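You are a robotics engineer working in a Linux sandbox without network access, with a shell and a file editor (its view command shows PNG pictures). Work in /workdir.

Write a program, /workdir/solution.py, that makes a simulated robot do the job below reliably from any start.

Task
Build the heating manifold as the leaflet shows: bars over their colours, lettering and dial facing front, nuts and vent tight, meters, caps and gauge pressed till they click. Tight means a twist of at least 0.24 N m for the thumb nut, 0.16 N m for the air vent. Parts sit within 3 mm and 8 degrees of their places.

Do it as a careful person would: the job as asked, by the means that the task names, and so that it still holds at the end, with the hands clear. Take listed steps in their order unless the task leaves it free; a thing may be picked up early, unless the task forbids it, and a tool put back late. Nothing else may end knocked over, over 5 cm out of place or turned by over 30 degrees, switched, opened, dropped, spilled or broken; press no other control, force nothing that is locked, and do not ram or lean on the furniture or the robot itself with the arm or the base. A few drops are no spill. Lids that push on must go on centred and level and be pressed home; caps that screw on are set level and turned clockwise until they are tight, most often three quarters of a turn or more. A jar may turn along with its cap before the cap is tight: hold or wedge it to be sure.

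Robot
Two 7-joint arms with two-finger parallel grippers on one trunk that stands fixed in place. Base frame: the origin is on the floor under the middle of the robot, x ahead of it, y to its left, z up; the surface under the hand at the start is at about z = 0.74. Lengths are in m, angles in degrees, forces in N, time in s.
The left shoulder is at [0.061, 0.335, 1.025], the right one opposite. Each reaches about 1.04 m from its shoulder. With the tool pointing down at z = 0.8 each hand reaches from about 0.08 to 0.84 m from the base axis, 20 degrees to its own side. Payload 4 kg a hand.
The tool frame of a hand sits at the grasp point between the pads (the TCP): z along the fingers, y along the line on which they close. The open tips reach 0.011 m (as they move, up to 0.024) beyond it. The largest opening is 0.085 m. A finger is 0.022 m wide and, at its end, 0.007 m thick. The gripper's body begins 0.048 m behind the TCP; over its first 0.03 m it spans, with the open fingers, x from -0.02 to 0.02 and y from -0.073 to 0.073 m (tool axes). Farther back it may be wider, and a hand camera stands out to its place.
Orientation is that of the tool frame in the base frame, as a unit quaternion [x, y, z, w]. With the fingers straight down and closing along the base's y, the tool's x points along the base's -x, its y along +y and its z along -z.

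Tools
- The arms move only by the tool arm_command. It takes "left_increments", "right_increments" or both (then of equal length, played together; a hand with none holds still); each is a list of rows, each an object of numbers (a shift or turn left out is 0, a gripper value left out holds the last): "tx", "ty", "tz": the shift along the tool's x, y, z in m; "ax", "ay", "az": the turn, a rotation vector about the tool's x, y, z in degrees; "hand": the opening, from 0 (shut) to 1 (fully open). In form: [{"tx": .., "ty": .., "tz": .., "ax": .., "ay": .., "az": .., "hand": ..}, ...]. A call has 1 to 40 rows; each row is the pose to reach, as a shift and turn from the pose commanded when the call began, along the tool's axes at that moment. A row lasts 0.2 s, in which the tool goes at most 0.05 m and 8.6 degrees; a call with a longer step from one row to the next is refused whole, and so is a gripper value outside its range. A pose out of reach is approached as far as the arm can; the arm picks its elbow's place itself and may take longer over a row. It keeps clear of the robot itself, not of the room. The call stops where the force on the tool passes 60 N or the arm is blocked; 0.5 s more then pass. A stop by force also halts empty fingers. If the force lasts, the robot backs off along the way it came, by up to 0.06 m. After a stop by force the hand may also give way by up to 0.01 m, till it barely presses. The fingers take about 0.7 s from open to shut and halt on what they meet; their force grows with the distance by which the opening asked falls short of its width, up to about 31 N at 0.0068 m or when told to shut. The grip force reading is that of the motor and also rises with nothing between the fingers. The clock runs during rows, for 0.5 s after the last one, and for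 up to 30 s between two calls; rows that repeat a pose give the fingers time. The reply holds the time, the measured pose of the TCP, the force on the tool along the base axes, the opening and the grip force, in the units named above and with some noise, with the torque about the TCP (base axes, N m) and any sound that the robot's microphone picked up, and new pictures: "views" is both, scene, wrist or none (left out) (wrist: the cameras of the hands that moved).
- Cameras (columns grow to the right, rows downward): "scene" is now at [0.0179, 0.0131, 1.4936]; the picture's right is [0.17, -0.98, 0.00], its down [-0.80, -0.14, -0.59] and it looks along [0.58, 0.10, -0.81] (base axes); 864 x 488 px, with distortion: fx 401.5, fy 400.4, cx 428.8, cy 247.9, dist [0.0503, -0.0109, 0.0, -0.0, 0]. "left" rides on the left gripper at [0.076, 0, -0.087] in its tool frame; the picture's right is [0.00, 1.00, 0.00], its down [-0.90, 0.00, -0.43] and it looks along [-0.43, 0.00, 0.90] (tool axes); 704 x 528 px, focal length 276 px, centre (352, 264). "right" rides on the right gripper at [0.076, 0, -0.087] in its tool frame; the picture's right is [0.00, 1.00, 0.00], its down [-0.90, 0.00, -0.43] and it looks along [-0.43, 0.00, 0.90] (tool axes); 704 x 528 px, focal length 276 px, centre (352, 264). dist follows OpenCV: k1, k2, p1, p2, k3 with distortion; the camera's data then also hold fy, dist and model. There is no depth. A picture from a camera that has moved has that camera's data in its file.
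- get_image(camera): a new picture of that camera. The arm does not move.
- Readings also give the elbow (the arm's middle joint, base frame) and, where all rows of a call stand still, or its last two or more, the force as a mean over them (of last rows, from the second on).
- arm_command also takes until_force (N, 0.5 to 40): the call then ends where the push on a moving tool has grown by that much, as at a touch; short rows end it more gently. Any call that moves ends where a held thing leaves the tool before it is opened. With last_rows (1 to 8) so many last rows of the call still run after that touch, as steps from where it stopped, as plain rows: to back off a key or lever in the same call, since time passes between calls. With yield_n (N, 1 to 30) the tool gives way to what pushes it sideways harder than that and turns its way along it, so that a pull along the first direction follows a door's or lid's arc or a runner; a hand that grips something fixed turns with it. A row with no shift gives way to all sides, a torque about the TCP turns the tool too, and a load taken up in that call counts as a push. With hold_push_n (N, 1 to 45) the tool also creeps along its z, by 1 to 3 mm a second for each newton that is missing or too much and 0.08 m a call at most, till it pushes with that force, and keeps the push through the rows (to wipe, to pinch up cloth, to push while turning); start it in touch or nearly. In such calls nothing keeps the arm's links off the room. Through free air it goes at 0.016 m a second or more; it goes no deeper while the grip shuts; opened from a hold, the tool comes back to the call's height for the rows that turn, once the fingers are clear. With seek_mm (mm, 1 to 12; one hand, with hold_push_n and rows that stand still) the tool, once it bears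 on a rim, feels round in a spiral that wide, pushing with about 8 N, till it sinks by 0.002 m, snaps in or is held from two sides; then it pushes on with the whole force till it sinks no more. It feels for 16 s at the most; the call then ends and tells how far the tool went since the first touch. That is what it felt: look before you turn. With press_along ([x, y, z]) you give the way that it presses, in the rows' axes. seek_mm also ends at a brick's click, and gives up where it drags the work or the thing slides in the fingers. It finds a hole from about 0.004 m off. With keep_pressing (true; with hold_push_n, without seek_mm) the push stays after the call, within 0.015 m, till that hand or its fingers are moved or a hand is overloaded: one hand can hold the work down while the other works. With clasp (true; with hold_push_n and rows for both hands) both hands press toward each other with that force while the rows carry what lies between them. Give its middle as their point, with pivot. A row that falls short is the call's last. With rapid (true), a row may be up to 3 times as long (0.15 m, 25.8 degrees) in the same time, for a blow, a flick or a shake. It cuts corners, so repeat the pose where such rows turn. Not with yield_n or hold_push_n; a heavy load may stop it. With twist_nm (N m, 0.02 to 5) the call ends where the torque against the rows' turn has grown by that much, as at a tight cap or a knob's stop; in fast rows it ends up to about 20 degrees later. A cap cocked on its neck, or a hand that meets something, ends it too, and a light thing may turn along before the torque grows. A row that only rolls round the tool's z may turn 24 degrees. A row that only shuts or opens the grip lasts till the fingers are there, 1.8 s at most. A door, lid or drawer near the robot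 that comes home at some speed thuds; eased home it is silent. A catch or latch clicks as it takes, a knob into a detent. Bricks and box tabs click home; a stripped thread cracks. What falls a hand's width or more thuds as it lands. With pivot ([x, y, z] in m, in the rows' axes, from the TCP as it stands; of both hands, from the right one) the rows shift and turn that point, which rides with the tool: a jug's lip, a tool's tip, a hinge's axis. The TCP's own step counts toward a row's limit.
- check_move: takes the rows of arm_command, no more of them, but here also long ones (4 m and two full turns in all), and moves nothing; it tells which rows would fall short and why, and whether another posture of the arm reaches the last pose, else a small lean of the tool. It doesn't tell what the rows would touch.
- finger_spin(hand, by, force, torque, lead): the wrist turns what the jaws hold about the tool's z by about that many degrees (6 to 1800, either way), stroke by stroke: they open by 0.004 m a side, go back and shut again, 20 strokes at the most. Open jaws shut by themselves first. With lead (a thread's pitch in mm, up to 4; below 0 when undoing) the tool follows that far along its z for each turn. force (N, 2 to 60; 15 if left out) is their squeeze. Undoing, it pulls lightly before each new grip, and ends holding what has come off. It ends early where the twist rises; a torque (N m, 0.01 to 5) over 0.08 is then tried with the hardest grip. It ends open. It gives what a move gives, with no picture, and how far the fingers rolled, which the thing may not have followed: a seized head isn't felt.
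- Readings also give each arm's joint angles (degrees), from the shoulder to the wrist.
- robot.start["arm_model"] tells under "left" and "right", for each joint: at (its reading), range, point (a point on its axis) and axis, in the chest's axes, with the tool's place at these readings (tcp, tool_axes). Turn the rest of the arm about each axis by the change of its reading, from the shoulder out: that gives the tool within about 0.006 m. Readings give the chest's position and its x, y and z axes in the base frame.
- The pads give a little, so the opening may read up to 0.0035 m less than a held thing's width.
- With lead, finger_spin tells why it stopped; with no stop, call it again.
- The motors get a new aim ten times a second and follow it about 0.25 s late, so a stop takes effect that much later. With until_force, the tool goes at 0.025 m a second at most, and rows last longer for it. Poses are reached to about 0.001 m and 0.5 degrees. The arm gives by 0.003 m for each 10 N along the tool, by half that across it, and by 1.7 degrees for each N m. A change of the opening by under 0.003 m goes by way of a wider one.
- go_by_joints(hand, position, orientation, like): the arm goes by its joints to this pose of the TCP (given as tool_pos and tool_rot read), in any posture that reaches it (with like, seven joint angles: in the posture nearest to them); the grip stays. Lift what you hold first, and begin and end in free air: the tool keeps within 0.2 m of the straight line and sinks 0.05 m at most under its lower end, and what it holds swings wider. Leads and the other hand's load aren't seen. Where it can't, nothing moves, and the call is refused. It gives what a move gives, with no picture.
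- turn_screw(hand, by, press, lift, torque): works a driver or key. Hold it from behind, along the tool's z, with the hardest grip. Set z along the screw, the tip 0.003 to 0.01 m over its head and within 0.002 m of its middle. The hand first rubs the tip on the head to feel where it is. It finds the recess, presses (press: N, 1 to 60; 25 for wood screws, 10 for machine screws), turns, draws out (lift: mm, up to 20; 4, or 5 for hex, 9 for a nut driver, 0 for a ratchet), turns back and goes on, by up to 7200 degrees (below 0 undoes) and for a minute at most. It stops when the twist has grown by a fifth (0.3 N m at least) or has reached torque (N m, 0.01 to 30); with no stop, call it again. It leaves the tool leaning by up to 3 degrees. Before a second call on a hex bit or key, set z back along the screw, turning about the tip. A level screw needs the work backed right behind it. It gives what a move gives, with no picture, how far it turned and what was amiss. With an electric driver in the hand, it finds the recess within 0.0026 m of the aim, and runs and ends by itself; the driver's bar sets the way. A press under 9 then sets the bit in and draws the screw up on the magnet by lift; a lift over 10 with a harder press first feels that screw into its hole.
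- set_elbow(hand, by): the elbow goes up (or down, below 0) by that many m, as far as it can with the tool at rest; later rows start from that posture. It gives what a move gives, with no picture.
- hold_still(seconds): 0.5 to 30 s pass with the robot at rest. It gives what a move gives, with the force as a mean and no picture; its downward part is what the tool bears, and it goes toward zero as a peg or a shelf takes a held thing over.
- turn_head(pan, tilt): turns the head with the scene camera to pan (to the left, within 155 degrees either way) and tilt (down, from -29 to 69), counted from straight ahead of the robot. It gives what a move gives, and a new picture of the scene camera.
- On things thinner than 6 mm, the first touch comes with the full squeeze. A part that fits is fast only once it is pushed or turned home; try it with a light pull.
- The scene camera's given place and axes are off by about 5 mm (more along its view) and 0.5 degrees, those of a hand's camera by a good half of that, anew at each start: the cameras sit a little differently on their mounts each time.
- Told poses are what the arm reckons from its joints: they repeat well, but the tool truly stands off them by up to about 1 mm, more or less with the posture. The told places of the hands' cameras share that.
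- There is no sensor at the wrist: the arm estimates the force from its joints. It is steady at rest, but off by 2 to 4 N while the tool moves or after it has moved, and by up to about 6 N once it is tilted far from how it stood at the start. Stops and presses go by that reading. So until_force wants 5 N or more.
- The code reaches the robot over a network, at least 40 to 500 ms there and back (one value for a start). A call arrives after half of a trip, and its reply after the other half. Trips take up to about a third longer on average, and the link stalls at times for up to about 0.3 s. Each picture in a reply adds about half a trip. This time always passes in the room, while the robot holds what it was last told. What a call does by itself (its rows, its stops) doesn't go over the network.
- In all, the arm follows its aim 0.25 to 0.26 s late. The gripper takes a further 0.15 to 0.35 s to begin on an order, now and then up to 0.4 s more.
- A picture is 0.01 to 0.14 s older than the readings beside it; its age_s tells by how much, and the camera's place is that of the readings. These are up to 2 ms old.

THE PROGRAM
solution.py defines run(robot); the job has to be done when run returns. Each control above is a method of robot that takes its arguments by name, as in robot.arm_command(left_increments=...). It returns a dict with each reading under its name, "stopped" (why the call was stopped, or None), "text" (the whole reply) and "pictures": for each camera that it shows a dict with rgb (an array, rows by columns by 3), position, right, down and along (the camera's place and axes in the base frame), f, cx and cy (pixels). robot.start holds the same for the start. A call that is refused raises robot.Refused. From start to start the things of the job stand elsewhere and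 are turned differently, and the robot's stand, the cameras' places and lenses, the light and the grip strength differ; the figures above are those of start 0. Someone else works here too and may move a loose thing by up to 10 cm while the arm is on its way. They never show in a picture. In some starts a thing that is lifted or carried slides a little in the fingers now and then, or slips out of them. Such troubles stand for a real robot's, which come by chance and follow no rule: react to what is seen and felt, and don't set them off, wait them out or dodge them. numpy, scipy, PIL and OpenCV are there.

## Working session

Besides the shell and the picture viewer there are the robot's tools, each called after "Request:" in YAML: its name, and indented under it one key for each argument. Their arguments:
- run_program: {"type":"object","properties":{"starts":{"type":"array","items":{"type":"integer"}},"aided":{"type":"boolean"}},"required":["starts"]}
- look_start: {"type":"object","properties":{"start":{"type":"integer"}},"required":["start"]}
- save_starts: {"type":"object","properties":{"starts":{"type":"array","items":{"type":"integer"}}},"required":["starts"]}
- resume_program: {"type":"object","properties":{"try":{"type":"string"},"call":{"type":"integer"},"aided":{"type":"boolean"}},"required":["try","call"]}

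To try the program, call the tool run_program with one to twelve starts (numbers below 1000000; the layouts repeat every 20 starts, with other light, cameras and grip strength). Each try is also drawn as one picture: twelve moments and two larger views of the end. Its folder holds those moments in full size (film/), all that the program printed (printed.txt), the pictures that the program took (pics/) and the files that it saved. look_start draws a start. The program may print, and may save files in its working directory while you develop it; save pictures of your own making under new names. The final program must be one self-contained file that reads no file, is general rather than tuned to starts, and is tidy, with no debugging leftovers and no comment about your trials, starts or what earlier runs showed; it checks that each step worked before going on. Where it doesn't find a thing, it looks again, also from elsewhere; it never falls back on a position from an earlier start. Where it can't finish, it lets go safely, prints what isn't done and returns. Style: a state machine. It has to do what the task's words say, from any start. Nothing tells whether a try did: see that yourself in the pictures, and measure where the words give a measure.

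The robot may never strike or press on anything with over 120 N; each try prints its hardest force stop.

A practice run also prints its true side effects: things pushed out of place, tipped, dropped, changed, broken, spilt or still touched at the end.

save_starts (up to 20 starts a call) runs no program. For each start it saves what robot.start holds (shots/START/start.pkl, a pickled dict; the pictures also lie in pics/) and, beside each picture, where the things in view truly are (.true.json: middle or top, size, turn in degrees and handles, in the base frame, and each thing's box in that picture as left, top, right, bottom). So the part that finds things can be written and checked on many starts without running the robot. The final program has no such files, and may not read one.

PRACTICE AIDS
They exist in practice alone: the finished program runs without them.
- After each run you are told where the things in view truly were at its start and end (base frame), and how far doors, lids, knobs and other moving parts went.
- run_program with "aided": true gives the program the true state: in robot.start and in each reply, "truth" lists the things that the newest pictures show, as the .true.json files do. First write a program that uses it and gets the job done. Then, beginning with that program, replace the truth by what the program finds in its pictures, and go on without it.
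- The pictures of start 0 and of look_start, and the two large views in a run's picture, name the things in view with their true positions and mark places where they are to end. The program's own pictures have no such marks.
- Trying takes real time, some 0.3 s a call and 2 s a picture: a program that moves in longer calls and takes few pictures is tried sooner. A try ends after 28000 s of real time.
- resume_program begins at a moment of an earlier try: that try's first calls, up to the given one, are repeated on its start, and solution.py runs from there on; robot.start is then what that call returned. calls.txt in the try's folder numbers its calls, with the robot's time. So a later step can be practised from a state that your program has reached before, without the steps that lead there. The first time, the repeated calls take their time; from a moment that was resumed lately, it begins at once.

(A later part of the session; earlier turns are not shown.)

```bash
cd /workdir; cat src/d_bench.py
```

```text
# ----------------------------------------------------------------------------
# What stands on the bench
# ----------------------------------------------------------------------------

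CELL = 5                 # of the height map
LEVELS = (0, 12, 17, 28, 73, 83)   # of the bench, the bracket's plate, the rack, the stand, the bars and their ports
NOWHERE = pose(2000)     # stands for the pose of what has not been seen yet


@dataclass(eq=False)
class Thing:
    kind: Kind
    place: np.ndarray
    holder: "Thing" = None          # the bracket, rack or stand with which it goes; itself if it lies on one by chance

    def root(self):
        return self.holder or self

    def footprint(self):
        return cv2.convexHull(np.float32(carry(self.place, self.kind.shape.corners)[:, :2]))

    def overlaps(self, other):
        return cv2.intersectConvexConvex(self.footprint(), other.footprint())[0] > 100

    def right_way_round(self, view, known):
        """This thing or its twin, as the picture tells, or else as it was known to be."""
        if not self.kind.twin:
            return self
        twin = Thing(self.kind.twin[0], self.place @ self.kind.twin[1])
        return max((self, twin), key=lambda thing: sense(view, thing.kind, thing.place) + 0.4 * any(
            old.kind is thing.kind and alike(old.place, thing.place, 15, 90 if old.kind.repeat else 180) for old in known))

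    def blends(self, other, view):
        """Whether the two cover much the same part of a picture."""
        hulls = [cv2.convexHull(np.float32(view.project(carry(thing.place, thing.kind.shape.corners))))
                 for thing in (self, other)]
        return cv2.intersectConvexConvex(*hulls)[0] > 0.5 * min(map(cv2.contourArea, hulls))


def turns(kind, step):
    return [pose(yaw=yaw) for yaw in np.arange(0, kind.repeat or 1, step)]


def spun(kind, place):
    """The pose turned about the thing's middle in the ways that its colours may not tell apart."""
    middle = pose(*kind.paint[0][1].mean(0)[:2])
    return [place @ middle @ turn @ inv(middle) for turn in turns(kind, 20 if kind.shape.radius < 35 else 180)]


def cells(points):
    """Column and row of each point in the height map."""
    return np.int32(np.clip(np.rint(points[:, :2] / CELL) + [0, 200], 0, [239, 399]))


class Bench:
    def __init__(self):
        self.leaflet, self.bracket, self.rack = NOWHERE, Thing(BRACKET, NOWHERE), Thing(RACK, NOWHERE)
        bars = [Thing(kind, raised(NOWHERE, STAND_Z), Thing(STAND, NOWHERE)) for kind in (RED_BAR, BLUE_BAR)]
        self.things = [self.bracket, self.rack, *bars, *(bar.holder for bar in bars),
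                       *(Thing(kind, NOWHERE @ slot, self.rack) for kind, slot in RACKED)]
        self.missing = [self.rack, *(bar.holder for bar in bars)]   # holders that have to be found
        self.astray = set()                                         # parts that may have fallen over

    def located(self):
        return [thing for thing in self.things if thing.root() not in self.missing]

    def shapes(self, *without):
        return [(thing.kind.shape, thing.place) for thing in self.located() if thing not in without]

    def loose(self):
        return [thing for thing in self.things if thing.kind.grips and not thing.holder]

    def shift(self, thing, place):
        """Note a thing's new pose; all that goes with it follows. Returns the change."""
        change = place @ inv(thing.place)
        for other in self.things:
            if other.root() is thing.root():
                other.place = change @ other.place
        return change

    # -- room

    def floor(self, step):
        """Spots of the bench that the leaflet, the boxes and the walls leave free."""
        spots = dots(range(-660, 76, step), range(-620, 612, step), [0])
        return carry(self.leaflet, spots[(spots[:, 0] < -8) | (abs(spots[:, 1]) > 218)])

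    def relief(self, *without):
        """A map of how high things reach."""
        heights = np.full((400, 240), BENCH_Z, np.float32)
        solids = [carry(place, prism.corners) for shape, place in self.shapes(*without) + [(LEAFLET_STEPS, self.leaflet)]
                  for prism in shape.prisms]
        for corners in sorted(solids, key=lambda corners: corners[:, 2].max()):
            cv2.fillConvexPoly(heights, cv2.convexHull(cells(corners)), float(corners[:, 2].max()))
        return heights

    def free_spots(self, thing):
        """A few places with room around them, as near to both arms as may be."""
        room = CELL * cv2.distanceTransform(np.uint8(self.relief(thing) <= BENCH_Z), cv2.DIST_L2, 5)
        spots = dots(range(350, 700, 10), range(-350, 351, 10), [BENCH_Z])
        room = room[tuple(cells(spots).T[::-1])] - norm(thing.kind.shape.corners[:, :2], axis=1).max()
        cost = norm(abs(spots[:, :2]) + [-60, 335], axis=1) + 5 * np.maximum(70 - room, 0)
        chosen = []
        for spot in spots[room > 20][np.argsort(cost[room > 20])]:
            if len(chosen) < 3 and all(norm(spot - other) > 110 for other in chosen):
                chosen.append(spot)
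        return chosen

    def gaps(self, shape, place, *without):
        """How far the hand's shape at this pose stays from each thing near it."""
        gaps = [LEAFLET.shape.gap(carry(inv(self.leaflet) @ place, shape.skin)).min()]
        extent = norm(shape.corners @ place[:2, :3].T, axis=1).max()
        for other, where in self.shapes(*without):
            if apart(place, where) < other.radius + extent:
                relative = inv(where) @ place
                gaps.append(min(other.gap(carry(relative, shape.skin)).min(),
                                shape.gap(carry(inv(relative), other.skin)).min()))
        return np.array(gaps)

    # -- finding things

    def clear(self, view, *without):
        """The pixels that no known thing but these covers."""
        return view.clear(self.shapes(*without) + [(Shape(LEAFLET.shape.drawn), self.leaflet)])

    def find_missing(self, views):
        """Look for the missing holders, each as a whole with what it holds."""
        for root in list(self.missing):
            group = [(thing.kind, inv(root.place) @ thing.place) for thing in self.things if thing.root() is root]
            shape = sum((kind.shape.moved(place) for kind, place in group[1:]), group[0][0].shape.moved(group[0][1]))
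            paint = [(colour, carry(place, points)) for kind, place in group if kind.shape.radius > 100
                     for colour, points in kind.paint]
            whole = Kind("whole", shape, paint, 360 if root is self.bracket else 180)
            sights = [(view, self.clear(view, *self.loose())) for view in views]
            fits = [best_fit([min(views, key=lambda view: apart(view.place, place))], shape,
                             [place, place @ pose(yaw=180)], (6, 6, 0, 3), 12, self.shapes(*self.loose()))
                    for place in [root.place, *candidates(sights, whole, turns(whole, 5), self.floor(7), 0.55)[:3]]]
            place, quality = max(fits, key=lambda result: result[1])
            if quality > 0.55:
                self.shift(root, place)
                self.missing.remove(root)

    def track(self, view, thing, reach, blockers=()):
        """Fit a large thing to a picture, within `reach` of its known pose; returns the change, or None."""
        place, quality = fit([view], thing.kind.shape, thing.place, (reach / 2, reach / 2, 1, reach / 8), reach,
                             self.shapes(thing) + list(blockers))
        return self.shift(thing, place) if quality > 0.45 else None

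    def match(self, view, thing, spread, heights=(0,)):
        """Where a picture shows a part in a holder near its known pose, or that much higher; None if it doesn't."""
        kind, (colour, points) = thing.kind, thing.kind.paint[0]
        best, least = None, 0.3
        for height, yaw in itertools.product(heights, (0, 20, -20) if kind.repeat == 60 else (0,)):
            place, quality = fit([view], kind.shape, thing.place @ pose(z=height, yaw=yaw),
                                 (*spread, 6 * bool(kind.repeat)), 4, self.shapes(thing))
            score = quality * colour_share([(view, view.clear())], colour, carry(place, points)) - 0.08 * bool(height)
            if score > least:
                best, least = place, score
        return best

    def check_rack(self, view, kinds):
        """Look whether parts of these kinds stand in their holes."""
        for kind, slot in RACKED:
            thing = Thing(kind, self.rack.place @ slot, self.rack)
            vacant = all(apart(thing.place, other.place) > 15 for other in self.things)
            if kind in kinds and vacant and self.match(view, thing, (2, 2, 0)) is not None:
                self.things.append(thing)

    def guesses(self, view, clear):
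        """Kinds and poses that the colours of a picture suggest. Fallen parts are only told from nearby."""
        spots = self.floor(3)
        busy = cv2.dilate(np.uint8(clear & ~view.colours["bench"]), np.ones((5, 5)))
        spots = spots[view.read(busy, view.project(spots + [0, 0, 12])) > 0]
        distances = norm(spots - view.place[:3, 3], axis=1)
        for kind in (*SCATTERED, *(kind for kind in (METER, VENT, GAUGE, *FALLEN) if kind.part in self.astray)):
            near = distances < (520 if kind in SCATTERED else min(420, 1.7 * (view.place[2, 3] - BENCH_Z)))
            rests = turns(kind, 4 if kind.part is STRAP else 12 if kind.repeat > 60 else 60)
            for place in candidates([(view, clear)], kind, rests, spots[near], 0.55):
                yield from ((kind, seed) for seed in spun(kind, place))

    def notice(self, view):
        """Bring the loose parts up to date with a picture; returns those that it shows."""
        known, clear = self.shapes(*self.loose()), self.clear(view, *self.loose())
        for thing in self.loose():
            if colour_share([(view, clear)], "bench", carry(thing.place, thing.kind.paint[0][1])) > 0.7:
                self.things.remove(thing)
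        loose, found = self.loose(), []
        for kind, place in [(old.kind, old.place) for old in loose] + [*self.guesses(view, clear)]:
            whole = view.sees(carry(inv(view.place) @ place, kind.shape.skin[::3]))[1].mean() > 0.8
            if whole and stands_out(view, clear, kind, place) > 0.5:
                place, quality = fit([view], kind.shape, place, (3, 3, 0, 10 * bool(kind.repeat)), 4, known)
                distinct = stands_out(view, clear, kind, place)
                if quality > 0.5 and distinct > 0.7 and quality + distinct > 1.4:
                    thing = Thing(kind, place).right_way_round(view, loose)
                    familiar = any(old.kind is thing.kind and apart(old.place, place) < 5 for old in loose)
                    found.append((quality + distinct + 0.1 * sense(view, thing.kind, thing.place) + 0.05 * familiar, thing))
        fresh = []
        for _, thing in sorted(found, key=lambda entry: -entry[0]):
            rivals = fresh + [old for old in loose if thing.kind.righting and old.kind.part is not thing.kind.part]
            if not any(thing.overlaps(other) or thing.blends(other, view) for other in rivals):
                fresh.append(thing)
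        self.things = [old for old in self.things if old not in loose or not any(map(old.overlaps, fresh))] + fresh
        return fresh

    def find_perched(self, views, part, around):
        """Look in two pictures for a part that has come to rest on something, or against it."""
        relief, known, found = self.relief(), self.shapes(), []
        spots = dots(*[np.arange(-130, 131, 1.6)] * 2, [0]) + [*around[:2], 0]
        spots = spots[cv2.dilate(relief, np.ones((15, 15)))[tuple(cells(spots).T[::-1])] > BENCH_Z]
        heights = relief[tuple(cells(spots).T[::-1])]
        for level in BENCH_Z + np.array(LEVELS):
            higher = [(Shape([prism]), place) for shape, place in known for prism in shape.prisms
                      if carry(place, prism.corners)[:, 2].max() > level + 14]
            sights = [(view, view.clear(higher)) for view in views]
            for kind in (part, *(kind for kind in FALLEN if kind.part is part)):
                rim = kind.shape.edges(np.array([0, 0, 600.0]))[0]
                traced = replace(kind, paint=[*kind.paint[:1], ("edge", rim[::len(rim) // 30 + 1])])
                rests = turns(kind, 300 / kind.shape.radius)
                for place in candidates(sights, traced, rests, spots[abs(heights - level) < 3] + [0, 0, level], 0.72)[:5]:
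                    place, quality = best_fit(views, kind.shape, spun(kind, place), (3, 3, 3, 10, 5, 5), 4, known)
                    shares = [colour_share(sights, colour, carry(place, points)) for colour, points in kind.paint[:1]]
                    inside = min(shape.gap(carry(inv(where) @ place, kind.shape.skin)).min() for shape, where in known)
                    if quality > 0.55 and min(shares) > 0.7 and inside > -4:
                        found.append((quality, Thing(kind, place).right_way_round(views[0], [])))
        if found:
            thing = max(found, key=lambda entry: entry[0])[1]
            thing.holder = thing
            self.things.append(thing)
```

```bash
cd /workdir; cat src/e_arm.py src/f_plan.py
```

```text
# ----------------------------------------------------------------------------
# The arms
# ----------------------------------------------------------------------------

MOUNT = pose(76.3, 0, -86.5, pitch=-25.5) @ pose(yaw=90)   # the hand camera in the tool frame, as told
FARTHEST, NEAREST = 722.0, 270.0                           # of the wrist from the shoulder


class Setback(Exception):
    """A step did not go as planned."""


def course(stops, speed):
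    """Rows of x, y, z, yaw, lean and roll from the first stop through the others, easing in and out of each leg."""
    rows = [stops[0]]
    for stop in stops[1:]:
        here = rows[-1]
        count = max(norm((stop - here)[:3]) / speed, norm((stop - here)[3:]) / 7.0)
        if count > 0.02:
            paces = np.ones(int(np.ceil(count + 0.8)))
            paces[[0, -1]] = 0.6
            rows += [here + share * (stop - here) for share in np.cumsum(paces) / paces.sum()]
    return np.array(rows)


def thinned(poses):
    """The way from the first pose on, with further poses wherever a step is too long for one row."""
    result = []
    for last, tool in zip(poses, poses[1:]):
        turn, shift = Rotation.from_matrix(last[:3, :3].T @ tool[:3, :3]).as_rotvec(), (tool - last)[:3, 3]
        count = int(max(np.degrees(norm(turn)) / 8.0, norm(shift) / 47.0)) + 1
        result += [frame(last[:3, :3] @ Rotation.from_rotvec(turn * share).as_matrix(), last[:3, 3] + shift * share)
                   for share in np.arange(1, count + 1) / count]
    return result or poses


def expect_free(reply):
    if reply["stopped"]:
        raise Setback(reply["stopped"])


class Arm:
    def __init__(self, robot, side):
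        self.robot, self.side = robot, side
        self.sign = 1 if side == "left" else -1
        model = robot.start["arm_model"][side]
        chest = frame(np.array(robot.start["chest axes"]).T, 1000 * np.array(robot.start["chest position"]))
        self.shoulder, elbow, wrist, tcp = carry(chest, 1000 * np.array([*model["point"][1::2], model["tcp"]]))
        self.upper, self.fore, self.hand = norm(elbow - self.shoulder), norm(wrist - elbow), norm(tcp - wrist)
        self.mount, self.bench_tint = MOUNT, None
        self.datum = np.zeros(3)    # the told position less the one that agrees with BENCH_Z
        self.calibrated = self.parked = self.clicked = False
        self.read(robot.start)

    def read(self, reply):
        self.reply = reply
        rotation = Rotation.from_quat(reply[self.side + "_tool_rot"])
        self.tool = frame(rotation.as_matrix(), 1000 * np.array(reply[self.side + "_tool_pos"]) - self.datum)
        self.width = 1000 * reply[self.side + "_gripper_width"]
        self.joints = reply[self.side + "_joint angles"]
        self.clicked |= "snap" in str(reply.get("heard"))
        return reply

    def call(self, control, **arguments):
        self.parked = False
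        try:
            return self.read(getattr(self.robot, control)(**arguments))
        except self.robot.Refused as refusal:
            raise Setback(f"{control} was refused: {refusal}")

    def view(self):
        """The hand camera's picture of the last reply."""
        picture = self.reply["pictures"][self.side]
        tool = frame((camera_place(picture) @ inv(MOUNT))[:3, :3], self.tool[:3, 3])
        view = View(picture, tool @ self.mount, [(gripper_shape(round(self.width), False), tool)], self.bench_tint)
        self.bench_tint = view.bench_tint
        return view

    # -- reach

    def wrist(self, tool):
        return tool[:3, 3] - self.hand * tool[:3, 2] - self.shoulder

    def winding(self, tool):
        """The hand's yaw from the arm's plane, 0 to 360; the last joint's stop lies at 0."""
        return (yaw_of(tool) - heading(self.wrist(tool))) % 360

    def wrist_angles(self, tool):
        """The last three joint angles at a pose, with the elbow on top."""
        wrist, upper, fore = self.wrist(tool), self.upper, self.fore
        reach = np.clip(norm(wrist), NEAREST / 2, FARTHEST)
        bend = np.degrees(np.arccos((reach ** 2 - upper ** 2 - fore ** 2) / (2 * upper * fore)))
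        lift = np.degrees(np.arccos(wrist[2] / norm(wrist))
                          - np.arccos((reach ** 2 + upper ** 2 - fore ** 2) / (2 * reach * upper)))
        hand = pose(yaw=heading(wrist), pitch=lift + bend).T @ tool
        return heading(hand[:2, 2]), tilt_of(hand), heading([hand[2, 0], -hand[2, 1]])

    def within_reach(self, tool, about=None):
        """The pose tilted about a point (the TCP) just enough to be reached, and that tilt."""
        about = tool[:3, 3] if about is None else about
        outward = pose(*about, heading(about - self.shoulder))
        tilted, tilt = tool, 0.0
        while norm(self.wrist(tilted)) > FARTHEST and tilt < 50:
            tilt += 0.25
            tilted = outward @ pose(pitch=-tilt) @ inv(outward) @ tool
        return tilted, tilt

    def coordinates(self, tool=None):
        """x, y, z, yaw, lean and roll of a pose or of the hand, with the yaw counted so as not to cross the stop."""
        winding = 180 - self.sign * self.joints[6] if tool is None else self.winding(tool)
        tool = self.tool if tool is None else tool
        yaw, pitch, roll = Rotation.from_matrix((tool @ pose(pitch=180))[:3, :3]).as_euler("ZYX", degrees=True)
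        near = heading(self.wrist(tool)) + winding
        return np.array([*tool[:3, 3], near + wrap(yaw - near), -pitch, roll])

    # -- motion

    def follow(self, poses, opening=None, **options):
        """Go through the poses, one row each."""
        while poses:
            rows = []
            for tool in poses[:40]:
                step = inv(self.tool) @ tool
                turn = Rotation.from_matrix(step[:3, :3]).as_rotvec(degrees=True)
                if norm(turn) > 160:
                    break
                rows.append(dict(zip(("tx", "ty", "tz", "ax", "ay", "az"), map(float, [*step[:3, 3] / 1000, *turn]))))
                if opening is not None:
                    rows[-1]["hand"] = float(min(opening / FULL_OPENING, 1))
            poses = poses[len(rows):]
            extras = {key: value for key, value in options.items() if key != "views" or not poses}
            if self.call("arm_command", **{self.side + "_increments": rows}, **extras)["stopped"]:
                break
        return self.reply

    def travel(self, target, clearance, cruise, depth, **options):
        """Go to the target, or above it, keeping the TCP over the height that `clearance` asks of each pose.

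        The hand turns and crosses nearly upright, no lower than `cruise` and no deeper in than x = `depth`.
        """
        def needed(stop):
            return clearance(self.within_reach(tool_pose(*stop[:2], max(stop[2], BENCH_Z + 150), *stop[3:]))[0])

        self.raise_elbow()
        here, there = self.coordinates(), self.coordinates(target)
        there[2] = max(there[2], needed(there))
        corners = [np.r_[min(depth, stop[0]), stop[1:4], np.clip(stop[4:], -15, 15)] for stop in (here, there)]
        if norm((there - here)[:2]) < 50 and abs(wrap(there[3] - here[3])) < 20:
            corners, cruise, there[3] = [], 0.0, here[3] + wrap(there[3] - here[3])
        way = course([here, *corners, there], 38)
        between = [0.0, *map(needed, (way[1:] + way[:-1]) / 2), 0.0]
        lows = np.max([list(map(needed, way)), between[1:], between[:-1]], 0)
        lows[1:-1] = np.maximum(lows[1:-1], cruise)
        rows = np.arange(len(way))
        way[:, 2] = np.maximum(way[:, 2], (lows - 24 * np.maximum(abs(rows[:, None] - rows) - 0.5, 0)).max(1))
        stops = [*course([here, way[0]], 38)[1:], *way[1:], *course([way[-1], there], 38)[1:]]
        poses = thinned([self.tool] + [self.within_reach(tool_pose(*stop))[0] for stop in stops])
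        expect_free(self.follow(poses, **options))
        if not alike(self.tool, poses[-1], 9, 3):
            raise Setback(f"the {self.side} arm fell short of its goal")

    def line(self, target, speed, about=None, **options):
        """Straight to the target, tilted about a point if it is out of reach."""
        here, there = self.coordinates(), self.coordinates(self.within_reach(target, about)[0])
        there[3] = here[3] + wrap(there[3] - here[3])
        poses = [tool_pose(*stop) for stop in course([here, there], speed)]
        return self.follow(poses[1:] or poses, **options)

    def grip(self, opening, **options):
        return self.follow([self.tool], opening, **options)

    def raise_elbow(self):
        """Keep the elbow above the line from shoulder to wrist, away from walls."""
        if abs(self.joints[2]) > 25:
            self.call("set_elbow", hand=self.side, by=0.3)


# ----------------------------------------------------------------------------
# The leaflet's steps, and choosing an arm and a grip for each move
# ----------------------------------------------------------------------------

@dataclass(eq=False)
class Job:
    name: str
    kind: Kind
    base: "Job"             # whose part carries this one; None for the bracket
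    seat: np.ndarray        # in the frame of that part
    entry: float            # it may first touch this far above its seat
    clicks: bool = False
    twist: float = 0.0      # N m that it has to resist once it is screwed tight
    thread: float = 0.0     # it rests this far above its seat before it is screwed down
    thing: Thing = None     # the part, once it is set on
    turning: bool = False   # it has been turned onto its thread
    fast: bool = False      # it has clicked, is tight or needs neither
    sure: bool = False      # it has been seen or felt there since
    done: bool = False


def leaflet_jobs():
    red = Job("red bar", RED_BAR, None, pose(0, -ROW_Y, CRADLE_Z), 22)
    blue = Job("blue bar", BLUE_BAR, None, pose(0, ROW_Y, CRADLE_Z), 22)
    studs, ports = list(enumerate((-STUD_X, STUD_X), 1)), list(enumerate(PORT_X[:3], 1))
    return [red, blue,
            *(Job(f"strap {n}", STRAP, None, pose(x, 0, 66, 90), 27) for n, x in studs),
            *(Job(f"thumb nut {n}", NUT, None, pose(x, 0, 81.7), 17, twist=0.24, thread=7.5) for n, x in studs),
            *(Job(f"insert {n}", INSERT, blue, pose(x, 0, 31, 30), 13) for n, x in ports),
            *(Job(f"cap {n}", CAP, blue, pose(x, 0, 30), 32, clicks=True) for n, x in ports),
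            Job("air vent", VENT, blue, pose(PORT_X[3], 0, 32), 13, twist=0.16, thread=4.9),
            *(Job(f"meter {n}", METER, red, pose(x, 0, 32, 30), 13, clicks=True) for n, x in ports),
            *(Job(f"collar {n}", COLLAR, red, pose(x, 0, 30), 62) for n, x in ports),
            Job("gauge", GAUGE, red, pose(PORT_X[3], 0, 32), 13, clicks=True)]


@dataclass(eq=False)
class Plan:
    arm: Arm
    thing: Thing
    grip: Grip
    goal: np.ndarray        # the thing's pose as it is let go
    result: Thing = None    # what then stands on the bench or in stock; None on the manifold
    swing: int = 0          # how far the hand can turn it to either side


def same_poses(kind, place):
    """The poses at which a kind is as it is at this one."""
    return [place @ pose(yaw=yaw) for yaw in range(0, 360, kind.repeat or 15)]


def squeezed(held, grip):
    """The pose in the tool's frame that a part takes as the fingers centre and square it."""
    pinch = (grip.place @ grip.pinch())[:3, 3]
    turn = Rotation.align_vectors([[0, 1, 0]], [held[:3, :3] @ grip.place[:3, 1]])[0].as_matrix() @ held[:3, :3]
    return frame(turn, carry(held, pinch) * [1, 0, 1] - turn @ pinch)


def reach_in(kind, grip):
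    """How far the hand has to back out of a grip to be clear of the part."""
    points = carry(inv(grip.place), kind.shape.skin)
    return gripper_tip(grip.width) - points[abs(points[:, 0]) < 20, 2].min() + 5


def posture_cost(arm, tool, rise, most_tilt):
    """How awkward a pose is for an arm that must also reach `rise` higher; infinite if it cannot."""
    wrist = arm.wrist(tool)
    across = max(0.0, -arm.sign * tool[1, 3], -arm.sign * (wrist + arm.shoulder)[1])
    ahead = (wrist + arm.shoulder)[0] - across / 2
    if across > 270 or ahead < 100 or not NEAREST < norm(wrist) < FARTHEST + 40 or not 35 <= arm.winding(tool) <= 325:
        return np.inf
    twist, nod, spin = arm.wrist_angles(tool)
    tilt = arm.within_reach(raised(tool, rise))[1] / most_tilt
    if tilt > 1 or abs(twist) > 100 or not 20 <= nod <= 112 or abs(spin) > 145:
        return np.inf
    return 20 * tilt + 80 * tilt ** 2 + (spin / 60) ** 2 + (twist / 40) ** 2 + (across / 100) ** 2


class Planner:
    """Weighs the ways to take one thing and to set it down. Tool poses that have failed count against a way."""

    def __init__(self, bench, arms, thing, failed):
        self.bench, self.arms, self.thing, self.failed = bench, arms, thing, failed
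        self.known = {}

    def crowding(self, grip, tool):
        hand = gripper_shape(grip.opening)
        if carry(tool, hand.corners)[:, 2].min() < BENCH_Z + 1:
            return np.inf
        gaps = self.bench.gaps(hand, tool, self.thing)
        return np.inf if gaps.min() < 1 else 0.5 * (np.maximum(9 - gaps, 0) ** 2).sum()

    def cost(self, arm, grip, place, rise, most_tilt):
        tool = place @ grip.place
        key = (arm, grip.opening, rise, most_tilt, np.int32(np.rint(tool * 50)).tobytes())
            cost = posture_cost(arm, tool, rise, most_tilt)
            if cost < np.inf:
                failures = sum(other is arm and alike(tool, where, 25, 25) for other, where in self.failed)
                cost += self.crowding(grip, tool) + (60 * failures if failures < 2 else np.inf)
            self.known[key] = cost

    def best(self, grips, goals, rise):
        """The best plan among the grips and the goals, each a pose and what results there; or None."""
        least, best = np.inf, None
        for grip, arm in itertools.product(sorted(grips, key=lambda grip: grip.cost), self.arms):
            if grip.cost >= least:
                break
            first = grip.cost + self.cost(arm, grip, self.thing.place, 15, 8)
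            for goal, result in goals:
                if first < least and (total := first + self.cost(arm, grip, goal, rise, 3.5)) < least:
                    least, best = total, Plan(arm, self.thing, grip, goal, result)
        return best

    def to_seat(self, seat, rise):
        kind = self.thing.kind
        return self.best(kind.grips, [(goal, None) for goal in same_poses(kind, seat)], rise)

    def to_bench(self, way):
        """A move to a free spot from which the next one can be made."""
        results = [Thing(way.result, pose(*spot, yaw)) for spot in self.bench.free_spots(self.thing)
                   for yaw in range(0, 360, 30)]
        if way.result.righting:
            results = [result for result in results if any(
                self.cost(arm, grip, result.place, 15, 8) < 40 for grip in way.result.righting.grips for arm in self.arms)]
        return self.best(way.grips, [(result.place @ way.release, result) for result in results], 15)

    def next_move(self, seat, rise):
        """Straight to the seat if that can be done, else turned upright or brought to a better spot."""
        kind = self.thing.kind
        plan = self.to_bench(kind.righting) if kind.righting else self.to_seat(seat, rise)
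        cramped = plan and kind.righting and self.crowding(plan.grip, self.thing.place @ plan.grip.place) > 0
        if (not plan or cramped or self.thing.holder is self.thing) and kind not in (RED_BAR, BLUE_BAR):
            return self.aside() or plan
        return plan

    def aside(self):
        """A move to a free spot, the same way up."""
        return self.to_bench(Way(self.thing.kind.grips, pose(), self.thing.kind))

    def in_place(self):
        """A grip on the thing where it sits."""
        return self.best(self.thing.kind.grips, [(self.thing.place, None)], 0)

    def to_turn(self):
        """The grip on a round thing that allows the longest strokes about its axis."""
        plans, spot = [], self.thing.place[:3, 3]
        for arm, grip in itertools.product(self.arms, self.thing.kind.grips):
            if abs(wrap(yaw_of(grip.place) - 180)) < 1:
                grip, place = replace(grip, opening=round(grip.width + 9)), pose(*spot, heading(spot - arm.shoulder))
                costs = np.cumsum([sum(self.cost(arm, grip, place @ pose(yaw=side * yaw), 0, 2.5) for side in (1, -1))
                                   for yaw in range(0, 76, 15)])
                steps = np.isfinite(costs).sum() - 1
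                if steps >= 2:
                    plans.append((grip.cost + costs[steps] / steps / 4 - 10 * steps, Plan(arm, self.thing, grip, place, swing=15 * steps)))
        return min(plans, key=lambda entry: entry[0], default=(0, None))[1]
```

```bash
cd /workdir; sed -n 1,270p src/g_machine.py
```

```text
# ----------------------------------------------------------------------------
# The state machine. Each state is a method that returns the next one.
# ----------------------------------------------------------------------------

MOST_TRIES = 12          # setbacks and extra moves in one job
PITCH = 1.25             # of the threads


class Builder:
    def __init__(self, robot):
        self.robot = robot
        self.arms = [Arm(robot, side) for side in ("left", "right")]
        self.bench, self.jobs = Bench(), leaflet_jobs()
        self.arm, self.job, self.plan = self.arms[0], None, None
        self.calibrated = False
        self.held = None        # the pose of the carried part in the tool's frame
        self.inside = False     # the fingers are at a part
        self.spots = None       # where a search has yet to look
        self.clues = []         # where it begins
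        self.failed = []        # arms and tool poses at which this job has met a setback
        self.tries = 0

    def run(self, state):
        while state:
            try:
                state = state()
            except Setback as setback:
                print(f"{self.job.name if self.job else 'survey'}: {setback}")
                self.tries += 1
                state = self.recover if self.tries < MOST_TRIES + 3 else self.finish

    # -- getting to know the bench

    def survey(self):
        """Find the leaflet and the bracket with the head camera."""
        for arm in self.arms:
            self.park(arm)
        for pan, tilt in ((0, 52), (15, 45), (-15, 58)):
            picture = self.arm.call("turn_head", pan=pan, tilt=tilt)["pictures"]["scene"]
            view = View(picture, camera_place(picture), [(gripper_shape(FULL_OPENING), arm.tool) for arm in self.arms])
            sights, area = [(view, view.clear())], (range(200, 1000, 6), range(-750, 750, 6), [BENCH_Z])
            leaflets = candidates(sights, LEAFLET, [pose()], dots(*area), 0.7)
            brackets = candidates(sights, BRACKET, turns(BRACKET, 5), dots(*area), 0.65)
            if leaflets and brackets:
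                self.bench.leaflet, self.bench.bracket.place = leaflets[0], brackets[0]
                return self.calibrate
        raise Setback("the bracket or the leaflet is not in sight")

    def calibrate(self):
        """Look round with each hand, and learn from the bracket just where its camera sits."""
        bench, overviews, all_views = self.bench, [], []
        for arm in self.arms[::-1]:
            self.use(arm)
            tools = [bench.leaflet @ tool_pose(x, arm.sign * 320, 300, 180, lean) for x, lean in ((-400, 0), (-150, -8))]
            middle = bench.bracket.place[:3, 3]
            for winding, lean, aside in ((180, -20, 20), (110, 20, 0), (50, 0, 0), (260, 15, 0)):
                tools.append(tool_pose(*middle, heading(middle - arm.shoulder) + winding, lean) @ pose(aside, 0, -185))
            views = [self.picture(tool) for tool in tools]
            nearby = candidates([(view, view.clear()) for view in views[2:]], BRACKET,
                                [bench.bracket.place @ pose(yaw=yaw) for yaw in np.arange(-6, 6.1, 1.5)],
                                dots(range(-42, 43, 3), range(-42, 43, 3), [0]), 0.6)
            if not nearby:
                raise Setback("the bracket is not where it was seen")
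            terms = [(view, lambda x, view=view: inv(view.place @ pose(*x[:6])) @ nearby[0] @ pose(*x[6:]))
                     for view in views]
            x, quality = align(BRACKET.shape, terms, (3, 3, 4, 0.15, 0.15, 0.15, 10, 10, 3, 2), 20)
            if quality < 0.5:
                raise Setback(f"the {arm.side} camera could not be set true")
            bench.bracket.place = raised(nearby[0] @ pose(*x[6:]), -x[8])
            arm.mount = arm.mount @ pose(*x[:6])
            arm.datum[2] += x[8]
            arm.read(arm.reply)
            for view in views:
                view.place = raised(view.place @ pose(*x[:6]), -x[8])
            overviews.append(views[1])
            all_views = views[2:] + all_views + views[:2]
        leaflets = candidates([(view, view.clear()) for view in overviews], LEAFLET, [bench.leaflet],
                              dots(range(-44, 45, 2), range(-160, 161, 2), [0]), 0.6)
        if leaflets:
            bench.leaflet = fit(overviews, LEAFLET.shape, leaflets[0], (5, 5), 5)[0]
        bench.find_missing(overviews)
        for view in all_views:
            bench.notice(view)
        self.calibrated = True
        return self.choose

    def search(self):
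        """Look at the next spot for what is lacking."""
        bench, views = self.bench, []
        spot, winding = self.spots.pop(0)
        self.use(self.arms[0 if spot[1] > 0 else 1])
        x, y = max(spot[0], 380), spot[1]
        outward = np.array([x, y]) - self.arm.shoulder[:2]
        for yaw in heading(outward) + winding, heading(outward) + winding - 100:
            views.append(self.picture(tool_pose(x, y, BENCH_Z + 160, yaw, -15 * (norm(outward) > 420))))
            bench.find_missing(views[-1:])
            bench.check_rack(views[-1], self.lacking())
            bench.notice(views[-1])
            if not self.lacking() & bench.astray:
                return self.choose
        for part in self.lacking() & bench.astray:
            bench.find_perched(views, part, spot)
        return self.choose

    # -- one part after the other

    def choose(self):
        """Decide what comes next."""
        bench = self.bench
        self.job, self.plan = next((job for job in self.jobs if not job.done), None), None
        if not self.job or self.tries >= MOST_TRIES:
            return self.finish
        if not self.calibrated:
            return self.survey
        if not bench.missing and not self.lacking():
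            self.spots, self.clues = None, []
        elif self.spots is None:
            self.spots = self.search_spots()
        if self.spots:
            return self.search
        bench.missing = [thing for thing in bench.missing if apart(thing.place, NOWHERE) < 1]
        if self.job.thing:
            return self.inspect
        taken = [job.thing for job in self.jobs]
        things = [thing for thing in bench.located() if thing.kind.part is self.job.kind and thing not in taken]
        things.sort(key=lambda thing: (not thing.kind.righting and thing.holder is not thing,
                                       apart(thing.place, self.seat_place())))
        in_the_way = [other for other in bench.loose() for thing in things
                      if apart(other.place, thing.place) < other.kind.shape.radius + thing.kind.shape.radius + 15]
        for thing in things + in_the_way:
            self.plan = self.plan_move(thing, self.arms)
            if self.plan:
                return self.approach
        self.tries += 3
        self.spots = self.search_spots()
        raise Setback(f"no {self.job.kind.name} " + ("can be taken hold of" if things else "is in sight"))

    def approach(self):
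        """Go over the part and see just where it is."""
        bench, plan, thing = self.bench, self.plan, self.plan.thing
        self.use(plan.arm)
        for extra in (0, 50):
            view = self.picture(raised(self.hover(plan), extra))
            if thing.holder:
                place = bench.match(view, thing, (3, 3, 0))
                if place is not None:
                    thing.place = place
                    break
            else:
                shown = [other for other in bench.notice(view)
                         if other.kind is thing.kind and apart(other.place, thing.place) < 15]
                if shown:
                    thing = shown[0]
                    break
                if thing not in bench.things:
                    return self.miss(thing)
        else:
            return self.miss(thing)
        self.plan = self.plan_move(thing, [self.arm])
        if not self.plan:
            raise Setback(f"the {thing.kind.name} is out of this hand's reach")
        return self.grasp

    def grasp(self):
        arm, plan = self.arm, self.plan
        self.enter(15)
        self.held = squeezed(inv(arm.tool) @ plan.thing.place, plan.grip)
        self.bench.things.remove(plan.thing)
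        expect_free(arm.line(raised(arm.tool, 22), 8))
        self.tries += bool(plan.result)
        return self.set_down if plan.result else self.carry

    def carry(self):
        """Bring the part over its seat, and see how it and the manifold lie."""
        job, plan = self.job, self.plan
        for extra, reach in ((22, 4), (50, 10)):
            view = self.picture(raised(plan.goal @ inv(self.held), job.entry + extra))
            self.follow_slide(view)
            change = self.bench.track(view, self.base(), reach, [(job.kind.shape, self.arm.tool @ self.held)])
            if change is not None:
                plan.goal = change @ plan.goal
                return self.seat
        self.miss_manifold()
        raise Setback("the manifold is not where it was")

    def seat(self):
        arm, job, plan = self.arm, self.job, self.plan
        if not self.lower(job.entry) and not (self.tries % 3 and "two sides" in str(arm.reply["stopped"])):
            expect_free(arm.line(raised(arm.tool, job.entry), 8))
            self.tries += 1
            if self.tries % 3:
                return self.carry
            self.bench.astray.add(job.kind)
            self.miss_manifold()
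            raise Setback("it does not go on")
        self.held = None
        self.set_on(Thing(job.kind, plan.goal))
        return self.press if job.clicks else self.release

    def press(self):
        """Push the part home, harder at each further try."""
        if not self.arm.clicked:
            self.arm.line(raised(self.arm.tool, -9), 1.5, until_force=min(18 + 8 * self.tries, 38))
        return self.release

    def tighten(self):
        """Run the part down with a light grip; then turn it with the hardest, past the point where the fingers slip."""
        job, swing, grip = self.job, self.plan.swing, self.plan.grip
        height = max(0.0, (job.thing.place - self.seat_place())[2, 3])
        strokes = int(np.ceil((height + 0.3) / PITCH * 180 / swing))
        job.turning, idle = True, [0.0]
        for _ in range(strokes):
            self.turn(swing, grip.opening)
            idle.append(self.turn(-swing, grip.width - 3.5, height / strokes))
        swing = min(swing, 45)
        for _ in range(5):
            self.turn(swing, grip.opening)
            twists = sorted(self.turn(yaw, 0) for yaw in np.linspace(swing, -swing, 9)[1:])
            if np.mean(twists[-4:]) - np.median(idle) >= job.twist:
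                job.fast = True
                return self.release
        raise Setback("it does not get tight")

    def release(self):
        self.withdraw()
        self.job.fast |= self.job.clicks and self.arm.clicked
        return self.inspect

    def inspect(self):
        """Look at the part on its seat. Where a doubt remains, or it isn't fast yet, the fingers go back to it."""
        job, bench = self.job, self.bench
        seen = None
        for view in self.views_of(job.thing):
            place = bench.match(view, job.thing, (2, 2, 3), (0, 7, 13))
            if place is not None:
                seen = place
                if apart(place, job.thing.place) < 2.6 and abs(place - job.thing.place)[2, 3] < 3.5:
                    job.sure = True
                    break
        else:
            if seen is not None and job.turning:
                job.thing.place, job.fast = seen, job.fast and self.tries > 2
                self.tries += 1
            elif seen is not None and not (job.fast and job.clicks) and self.tries < 6:
                job.thing.place, job.thing = seen, None
                raise Setback("it does not sit as it should")
        if not job.fast or not job.sure:
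            return self.regrip if self.tries < MOST_TRIES else self.finish
        job.done, self.tries, self.failed = True, 0, []
        return self.choose

    def regrip(self):
        """Take hold of the part where it sits: to screw it down, to try it with a light pull or to feel that it is there."""
        job = self.job
        planner = Planner(self.bench, self.arms, job.thing, self.failed)
        self.plan = planner.to_turn() if job.twist else planner.in_place()
        if not self.plan:
            raise Setback("no hand can get at it")
        job.thing.place = self.plan.goal
        self.use(self.plan.arm)
        arm = self.arm
        place = self.bench.match(self.picture(self.hover(self.plan)), job.thing, (2, 2, 0))
        if place is not None:
            job.thing.place = place
        try:
            self.enter(0)
        except Setback:
            if place is None:
                self.miss(job.thing)
                job.thing = None
```

```bash
cd /workdir; sed -n 271,530p src/g_machine.py
```

```text
            raise
        job.sure, arm.clicked = True, False
        if job.twist and not job.fast:
            return self.tighten
        if job.clicks and not job.fast:
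            self.tries += 1
            job.fast = bool(arm.line(raised(arm.tool, 4), 0.8, until_force=6)["stopped"])
            return self.release if job.fast else self.press
        return self.release

    def set_down(self):
        """Stand the part on the bench, or put it back where it came from."""
        plan = self.plan
        entry = 13 if plan.result.holder else 5
        self.follow_slide(self.picture(raised(plan.goal @ inv(self.held), entry + 20)))
        self.lower(entry, beyond=2.0 if plan.result.holder else 0.3)
        self.held = None
        self.bench.things.append(plan.result)
        self.withdraw()
        return self.choose

    # -- when a step has gone wrong, and the end

    def recover(self):
        """Get the hand free, with the part put back if it still has it."""
        arm, plan, job = self.arm, self.plan, self.job
        if self.held is not None:
            arm.grip(0)
            if self.holds():
                self.failed.append((arm, plan.goal @ plan.grip.place))
                plan.goal, plan.result = plan.thing.place, plan.thing
                return self.set_down
            held, self.held = self.held, None
            self.bench.astray.add(plan.thing.kind.part)
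            if not plan.result and alike(arm.tool @ held, plan.goal, job.entry + 8, 30):
                self.set_on(Thing(job.kind, plan.goal))
                self.clues += [arm.tool[:3, 3], plan.thing.place[:3, 3]]
            else:
                self.clues += list(np.linspace(arm.tool[:3, 3], plan.thing.place[:3, 3], 3))
                if plan.thing.kind in (RED_BAR, BLUE_BAR):
                    self.bench.things.append(plan.thing)
            self.spots, self.inside = None, False
        elif plan:
            self.failed.append((arm, plan.thing.place @ plan.grip.place))
        self.withdraw()
        return self.choose

    def finish(self):
        """Let go, move the hands clear and tell what isn't done."""
        try:
            if self.held is not None:
                self.arm.line(raised(self.arm.tool, BENCH_Z - self.arm.tool[2, 3]), 5, until_force=6)
                self.held = None
            if self.inside:
                self.withdraw()
            for arm in self.arms:
                self.park(arm)
        except Setback as setback:
            print(f"The hands could not be parked: {setback}")
        undone = [job.name for job in self.jobs if not job.done]
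        print("Not done: " + ", ".join(undone) if undone else "The manifold is built.")

    # -- bookkeeping

    def base(self):
        """What carries the present job's part."""
        return self.job.base.thing if self.job.base else self.bench.bracket

    def seat_place(self):
        return self.base().place @ self.job.seat

    def plan_move(self, thing, arms):
        job, planner = self.job, Planner(self.bench, arms, thing, self.failed)
        if thing.kind.part is not job.kind:
            return planner.aside()
        return planner.next_move(raised(self.seat_place(), job.thread), job.entry)

    def set_on(self, thing):
        job = self.job
        job.thing, job.fast, job.turning, job.sure = thing, not job.clicks and not job.twist, False, False
        thing.holder = self.bench.bracket
        self.bench.things.append(thing)

    def lacking(self):
        """The kinds of which fewer parts are known than the leaflet calls for."""
        wanted, known = [job.kind for job in self.jobs], [thing.kind.part for thing in self.bench.things]
        return {kind for kind in wanted if known.count(kind) < wanted.count(kind)}

    def miss(self, thing):
        """Note that a part is not where it was."""
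        bench = self.bench
        print(f"{self.job.name}: the {thing.kind.name} is not where it was")
        if thing.holder and thing.holder.kind is STAND:
            bench.missing.append(thing.holder)
        elif thing in bench.things:
            bench.things.remove(thing)
            bench.missing += [bench.rack] * (thing.holder is bench.rack)
        bench.astray.add(thing.kind.part)
        self.tries += 1
        self.clues.insert(0, thing.place[:3, 3])
        self.spots = None
        return self.choose

    def miss_manifold(self):
        self.bench.missing.append(self.bench.bracket)
        self.clues, self.spots = [self.bench.bracket.place[:3, 3]], None

    def search_spots(self):
        """Places to look at, each with the hand's winding: the clues, then the whole bench from two sides."""
        bench = self.bench
        area = list(carry(bench.leaflet, dots((-400, -240, -100), (-500, -260, 0, 240, 460), [0])))
        if self.clues:
            area += list(carry(bench.bracket.place, dots((-60, 60), [0], [0])))
        area.sort(key=lambda spot: norm(spot - (self.clues or [self.arm.tool[:3, 3]])[0]))
        return [(spot, 180) for spot in self.clues + area] + [(spot, 280) for spot in area]

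    # -- motions

    def use(self, arm):
        for other in self.arms:
            if other is not arm:
                self.park(other)
        self.arm = arm

    def park(self, arm):
        """Let an arm wait high at its own side."""
        if not arm.parked:
            self.arm, self.inside = arm, False
            self.travel(tool_pose(350, self.bench.leaflet[1, 3] + arm.sign * 400, BENCH_Z + 330, 180))
            arm.raise_elbow()
            arm.parked = True

    def travel(self, target, **options):
        """Move the working arm clear of everything on the bench; a part is carried no higher than need be."""
        arm, bench, loaded = self.arm, self.bench, self.held is not None
        body = gripper_shape(round(arm.width)).skin
        body = np.vstack([body, carry(self.held, self.plan.thing.kind.shape.skin) if loaded
                          else gripper_shape(FULL_OPENING).skin])
        relief = cv2.dilate(bench.relief(), cv2.getStructuringElement(cv2.MORPH_ELLIPSE, (7, 7)))
        unknown = 145 if bench.missing else 38 if self.spots or not loaded else 0
        relief = np.maximum(relief, BENCH_Z + unknown)

        def clearance(tool):
            points = carry(tool, body)
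            return tool[2, 3] + (relief[tuple(cells(points).T[::-1])] - points[:, 2]).max() + 12

        depth = bench.leaflet[0, 3] - 20 - (0.7 * self.plan.thing.kind.shape.radius if loaded else 0)
        arm.travel(target, clearance, 0.0 if loaded else BENCH_Z + 140, depth, **options)

    def picture(self, target):
        self.travel(target, views="wrist")
        return self.arm.view()

    def views_of(self, thing):
        """Pictures of a part on the manifold: the last one taken, if any, then two from other sides."""
        if self.arm.side in self.arm.reply.get("pictures", {}):
            yield self.arm.view()
        self.use(self.arms[0 if thing.place[1, 3] > 0 else 1])
        for winding in (110, 250):
            yaw = heading(thing.place[:3, 3] - self.arm.shoulder) + winding
            view = self.picture(tool_pose(*thing.place[:3, 3] + [0, 0, 90], yaw))
            if self.bench.track(view, self.base(), 10) is None:
                self.miss_manifold()
                raise Setback("the manifold is not where it was")
            yield view

    @staticmethod
    def hover(plan):
        return plan.thing.place @ plan.grip.place @ pose(z=-reach_in(plan.thing.kind, plan.grip) - 20)

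    def enter(self, rise):
        """Put the fingers round the part and close them, in a pose from which the hand can still rise."""
        arm, plan = self.arm, self.plan
        thing, grip = plan.thing, plan.grip
        higher = raised(thing.place @ grip.place, rise)
        tool = raised(arm.within_reach(higher, (higher @ grip.pinch())[:3, 3])[0], -rise)
        if apart(arm.tool, self.hover(plan)) > 15 or not alike(arm.tool, self.hover(plan), 80, 12):
            self.travel(self.hover(plan))
        arm.grip(grip.opening)
        self.inside = True
        expect_free(arm.line(tool @ pose(z=-reach_in(thing.kind, grip)), 20))
        arm.line(tool, 5, until_force=12)
        if not alike(arm.tool, tool, 3.5, 5):
            raise Setback("the fingers met something")
        arm.grip(0)
        self.check_hold()

    def holds(self):
        return abs(self.arm.width - self.plan.grip.width) < 4

    def check_hold(self):
        if not self.holds():
            raise Setback(f"the fingers are {self.arm.width:.0f} mm apart, and not on the part")

    def follow_slide(self, view):
        """See how far the part has slid in the fingers."""
        self.check_hold()
        pinch = self.plan.grip.pinch()
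        shape = self.plan.thing.kind.shape.moved(inv(pinch) @ self.held)
        start = self.arm.tool @ pinch
        spread = (2, 0.4, 2, 0, 2.5)
        fits = [fit([view], shape, raised(start, -drop), spread, 4) for drop in (0, 5, 10, 15)]
        place, quality = max(fits, key=lambda result: result[1] + 0.08 * (result is fits[0]))
        if place is not fits[0][0]:
            place, quality = fit([view], shape, place, spread, 4)
        slide = inv(start) @ place
        if quality > 0.4 and (abs(slide[0, 3]) > 1.6 or abs(slide[2, 3]) > 2 or tilt_of(slide) > 3.5):
            self.held = pinch @ slide @ inv(pinch) @ self.held

    def lower(self, entry, beyond=2.0):
        """Let the part down to its goal, feeling for the way in if it meets a rim; tells whether it got there."""
        arm, goal = self.arm, self.plan.goal
        arm.clicked = False
        above, below = raised(goal, entry + 3), raised(goal, -beyond)
        expect_free(arm.line(above @ inv(self.held), 10, above[:3, 3]))
        arm.line(below @ inv(self.held), 2.5, goal[:3, 3], until_force=8)
        self.check_hold()
        if not arm.clicked and (arm.tool @ self.held - goal)[2, 3] > 4.5 and entry > 5:
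            arm.follow([arm.tool] * 5, hold_push_n=12, seek_mm=4, press_along=(-arm.tool[2, :3]).tolist(), views="wrist")
            self.follow_slide(arm.view())
        return arm.clicked or (arm.tool @ self.held - goal)[2, 3] < 5.5

    def turn(self, yaw, opening, sink=0.0):
        """Set the fingers, swing the hand round the part's axis to this yaw and tell the twist that it meets there.

        The motion is taken from where the hand stands: a part that bends it aside must not be steered against.
        """
        arm, grip, thing = self.arm, self.plan.grip, self.job.thing
        here = wrap(yaw_of(inv(thing.place) @ arm.tool @ inv(grip.place)))
        tools = [thing.place @ pose(z=-share * sink, yaw=here + share * (yaw - here)) @ grip.place
                 for share in np.linspace(0, 1, int(abs(yaw - here) / (8 if opening else 4)) + 2)]
        tools = [arm.within_reach(tool, (tool @ grip.pinch())[:3, 3])[0] for tool in tools]
        expect_free(arm.follow([arm.tool @ inv(tools[0]) @ tool for tool in tools], opening))
        thing.place = raised(thing.place, -sink)
        if opening < grip.width:
            self.check_hold()
        return arm.reply[arm.side + "_ft_torque"][2]

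    def withdraw(self):
        """Let go, back out along the fingers, rise clear of everything and open wide for a picture."""
        arm, plan = self.arm, self.plan
        if self.inside:
            arm.grip(max(plan.grip.opening, arm.width))
            arm.line(arm.tool @ pose(z=-reach_in(plan.thing.kind, plan.grip)), 8)
            self.inside = False
        self.travel(raised(arm.tool, 15))
        arm.grip(FULL_OPENING, views="wrist")


def run(robot):
    builder = Builder(robot)
    builder.run(builder.choose)
```

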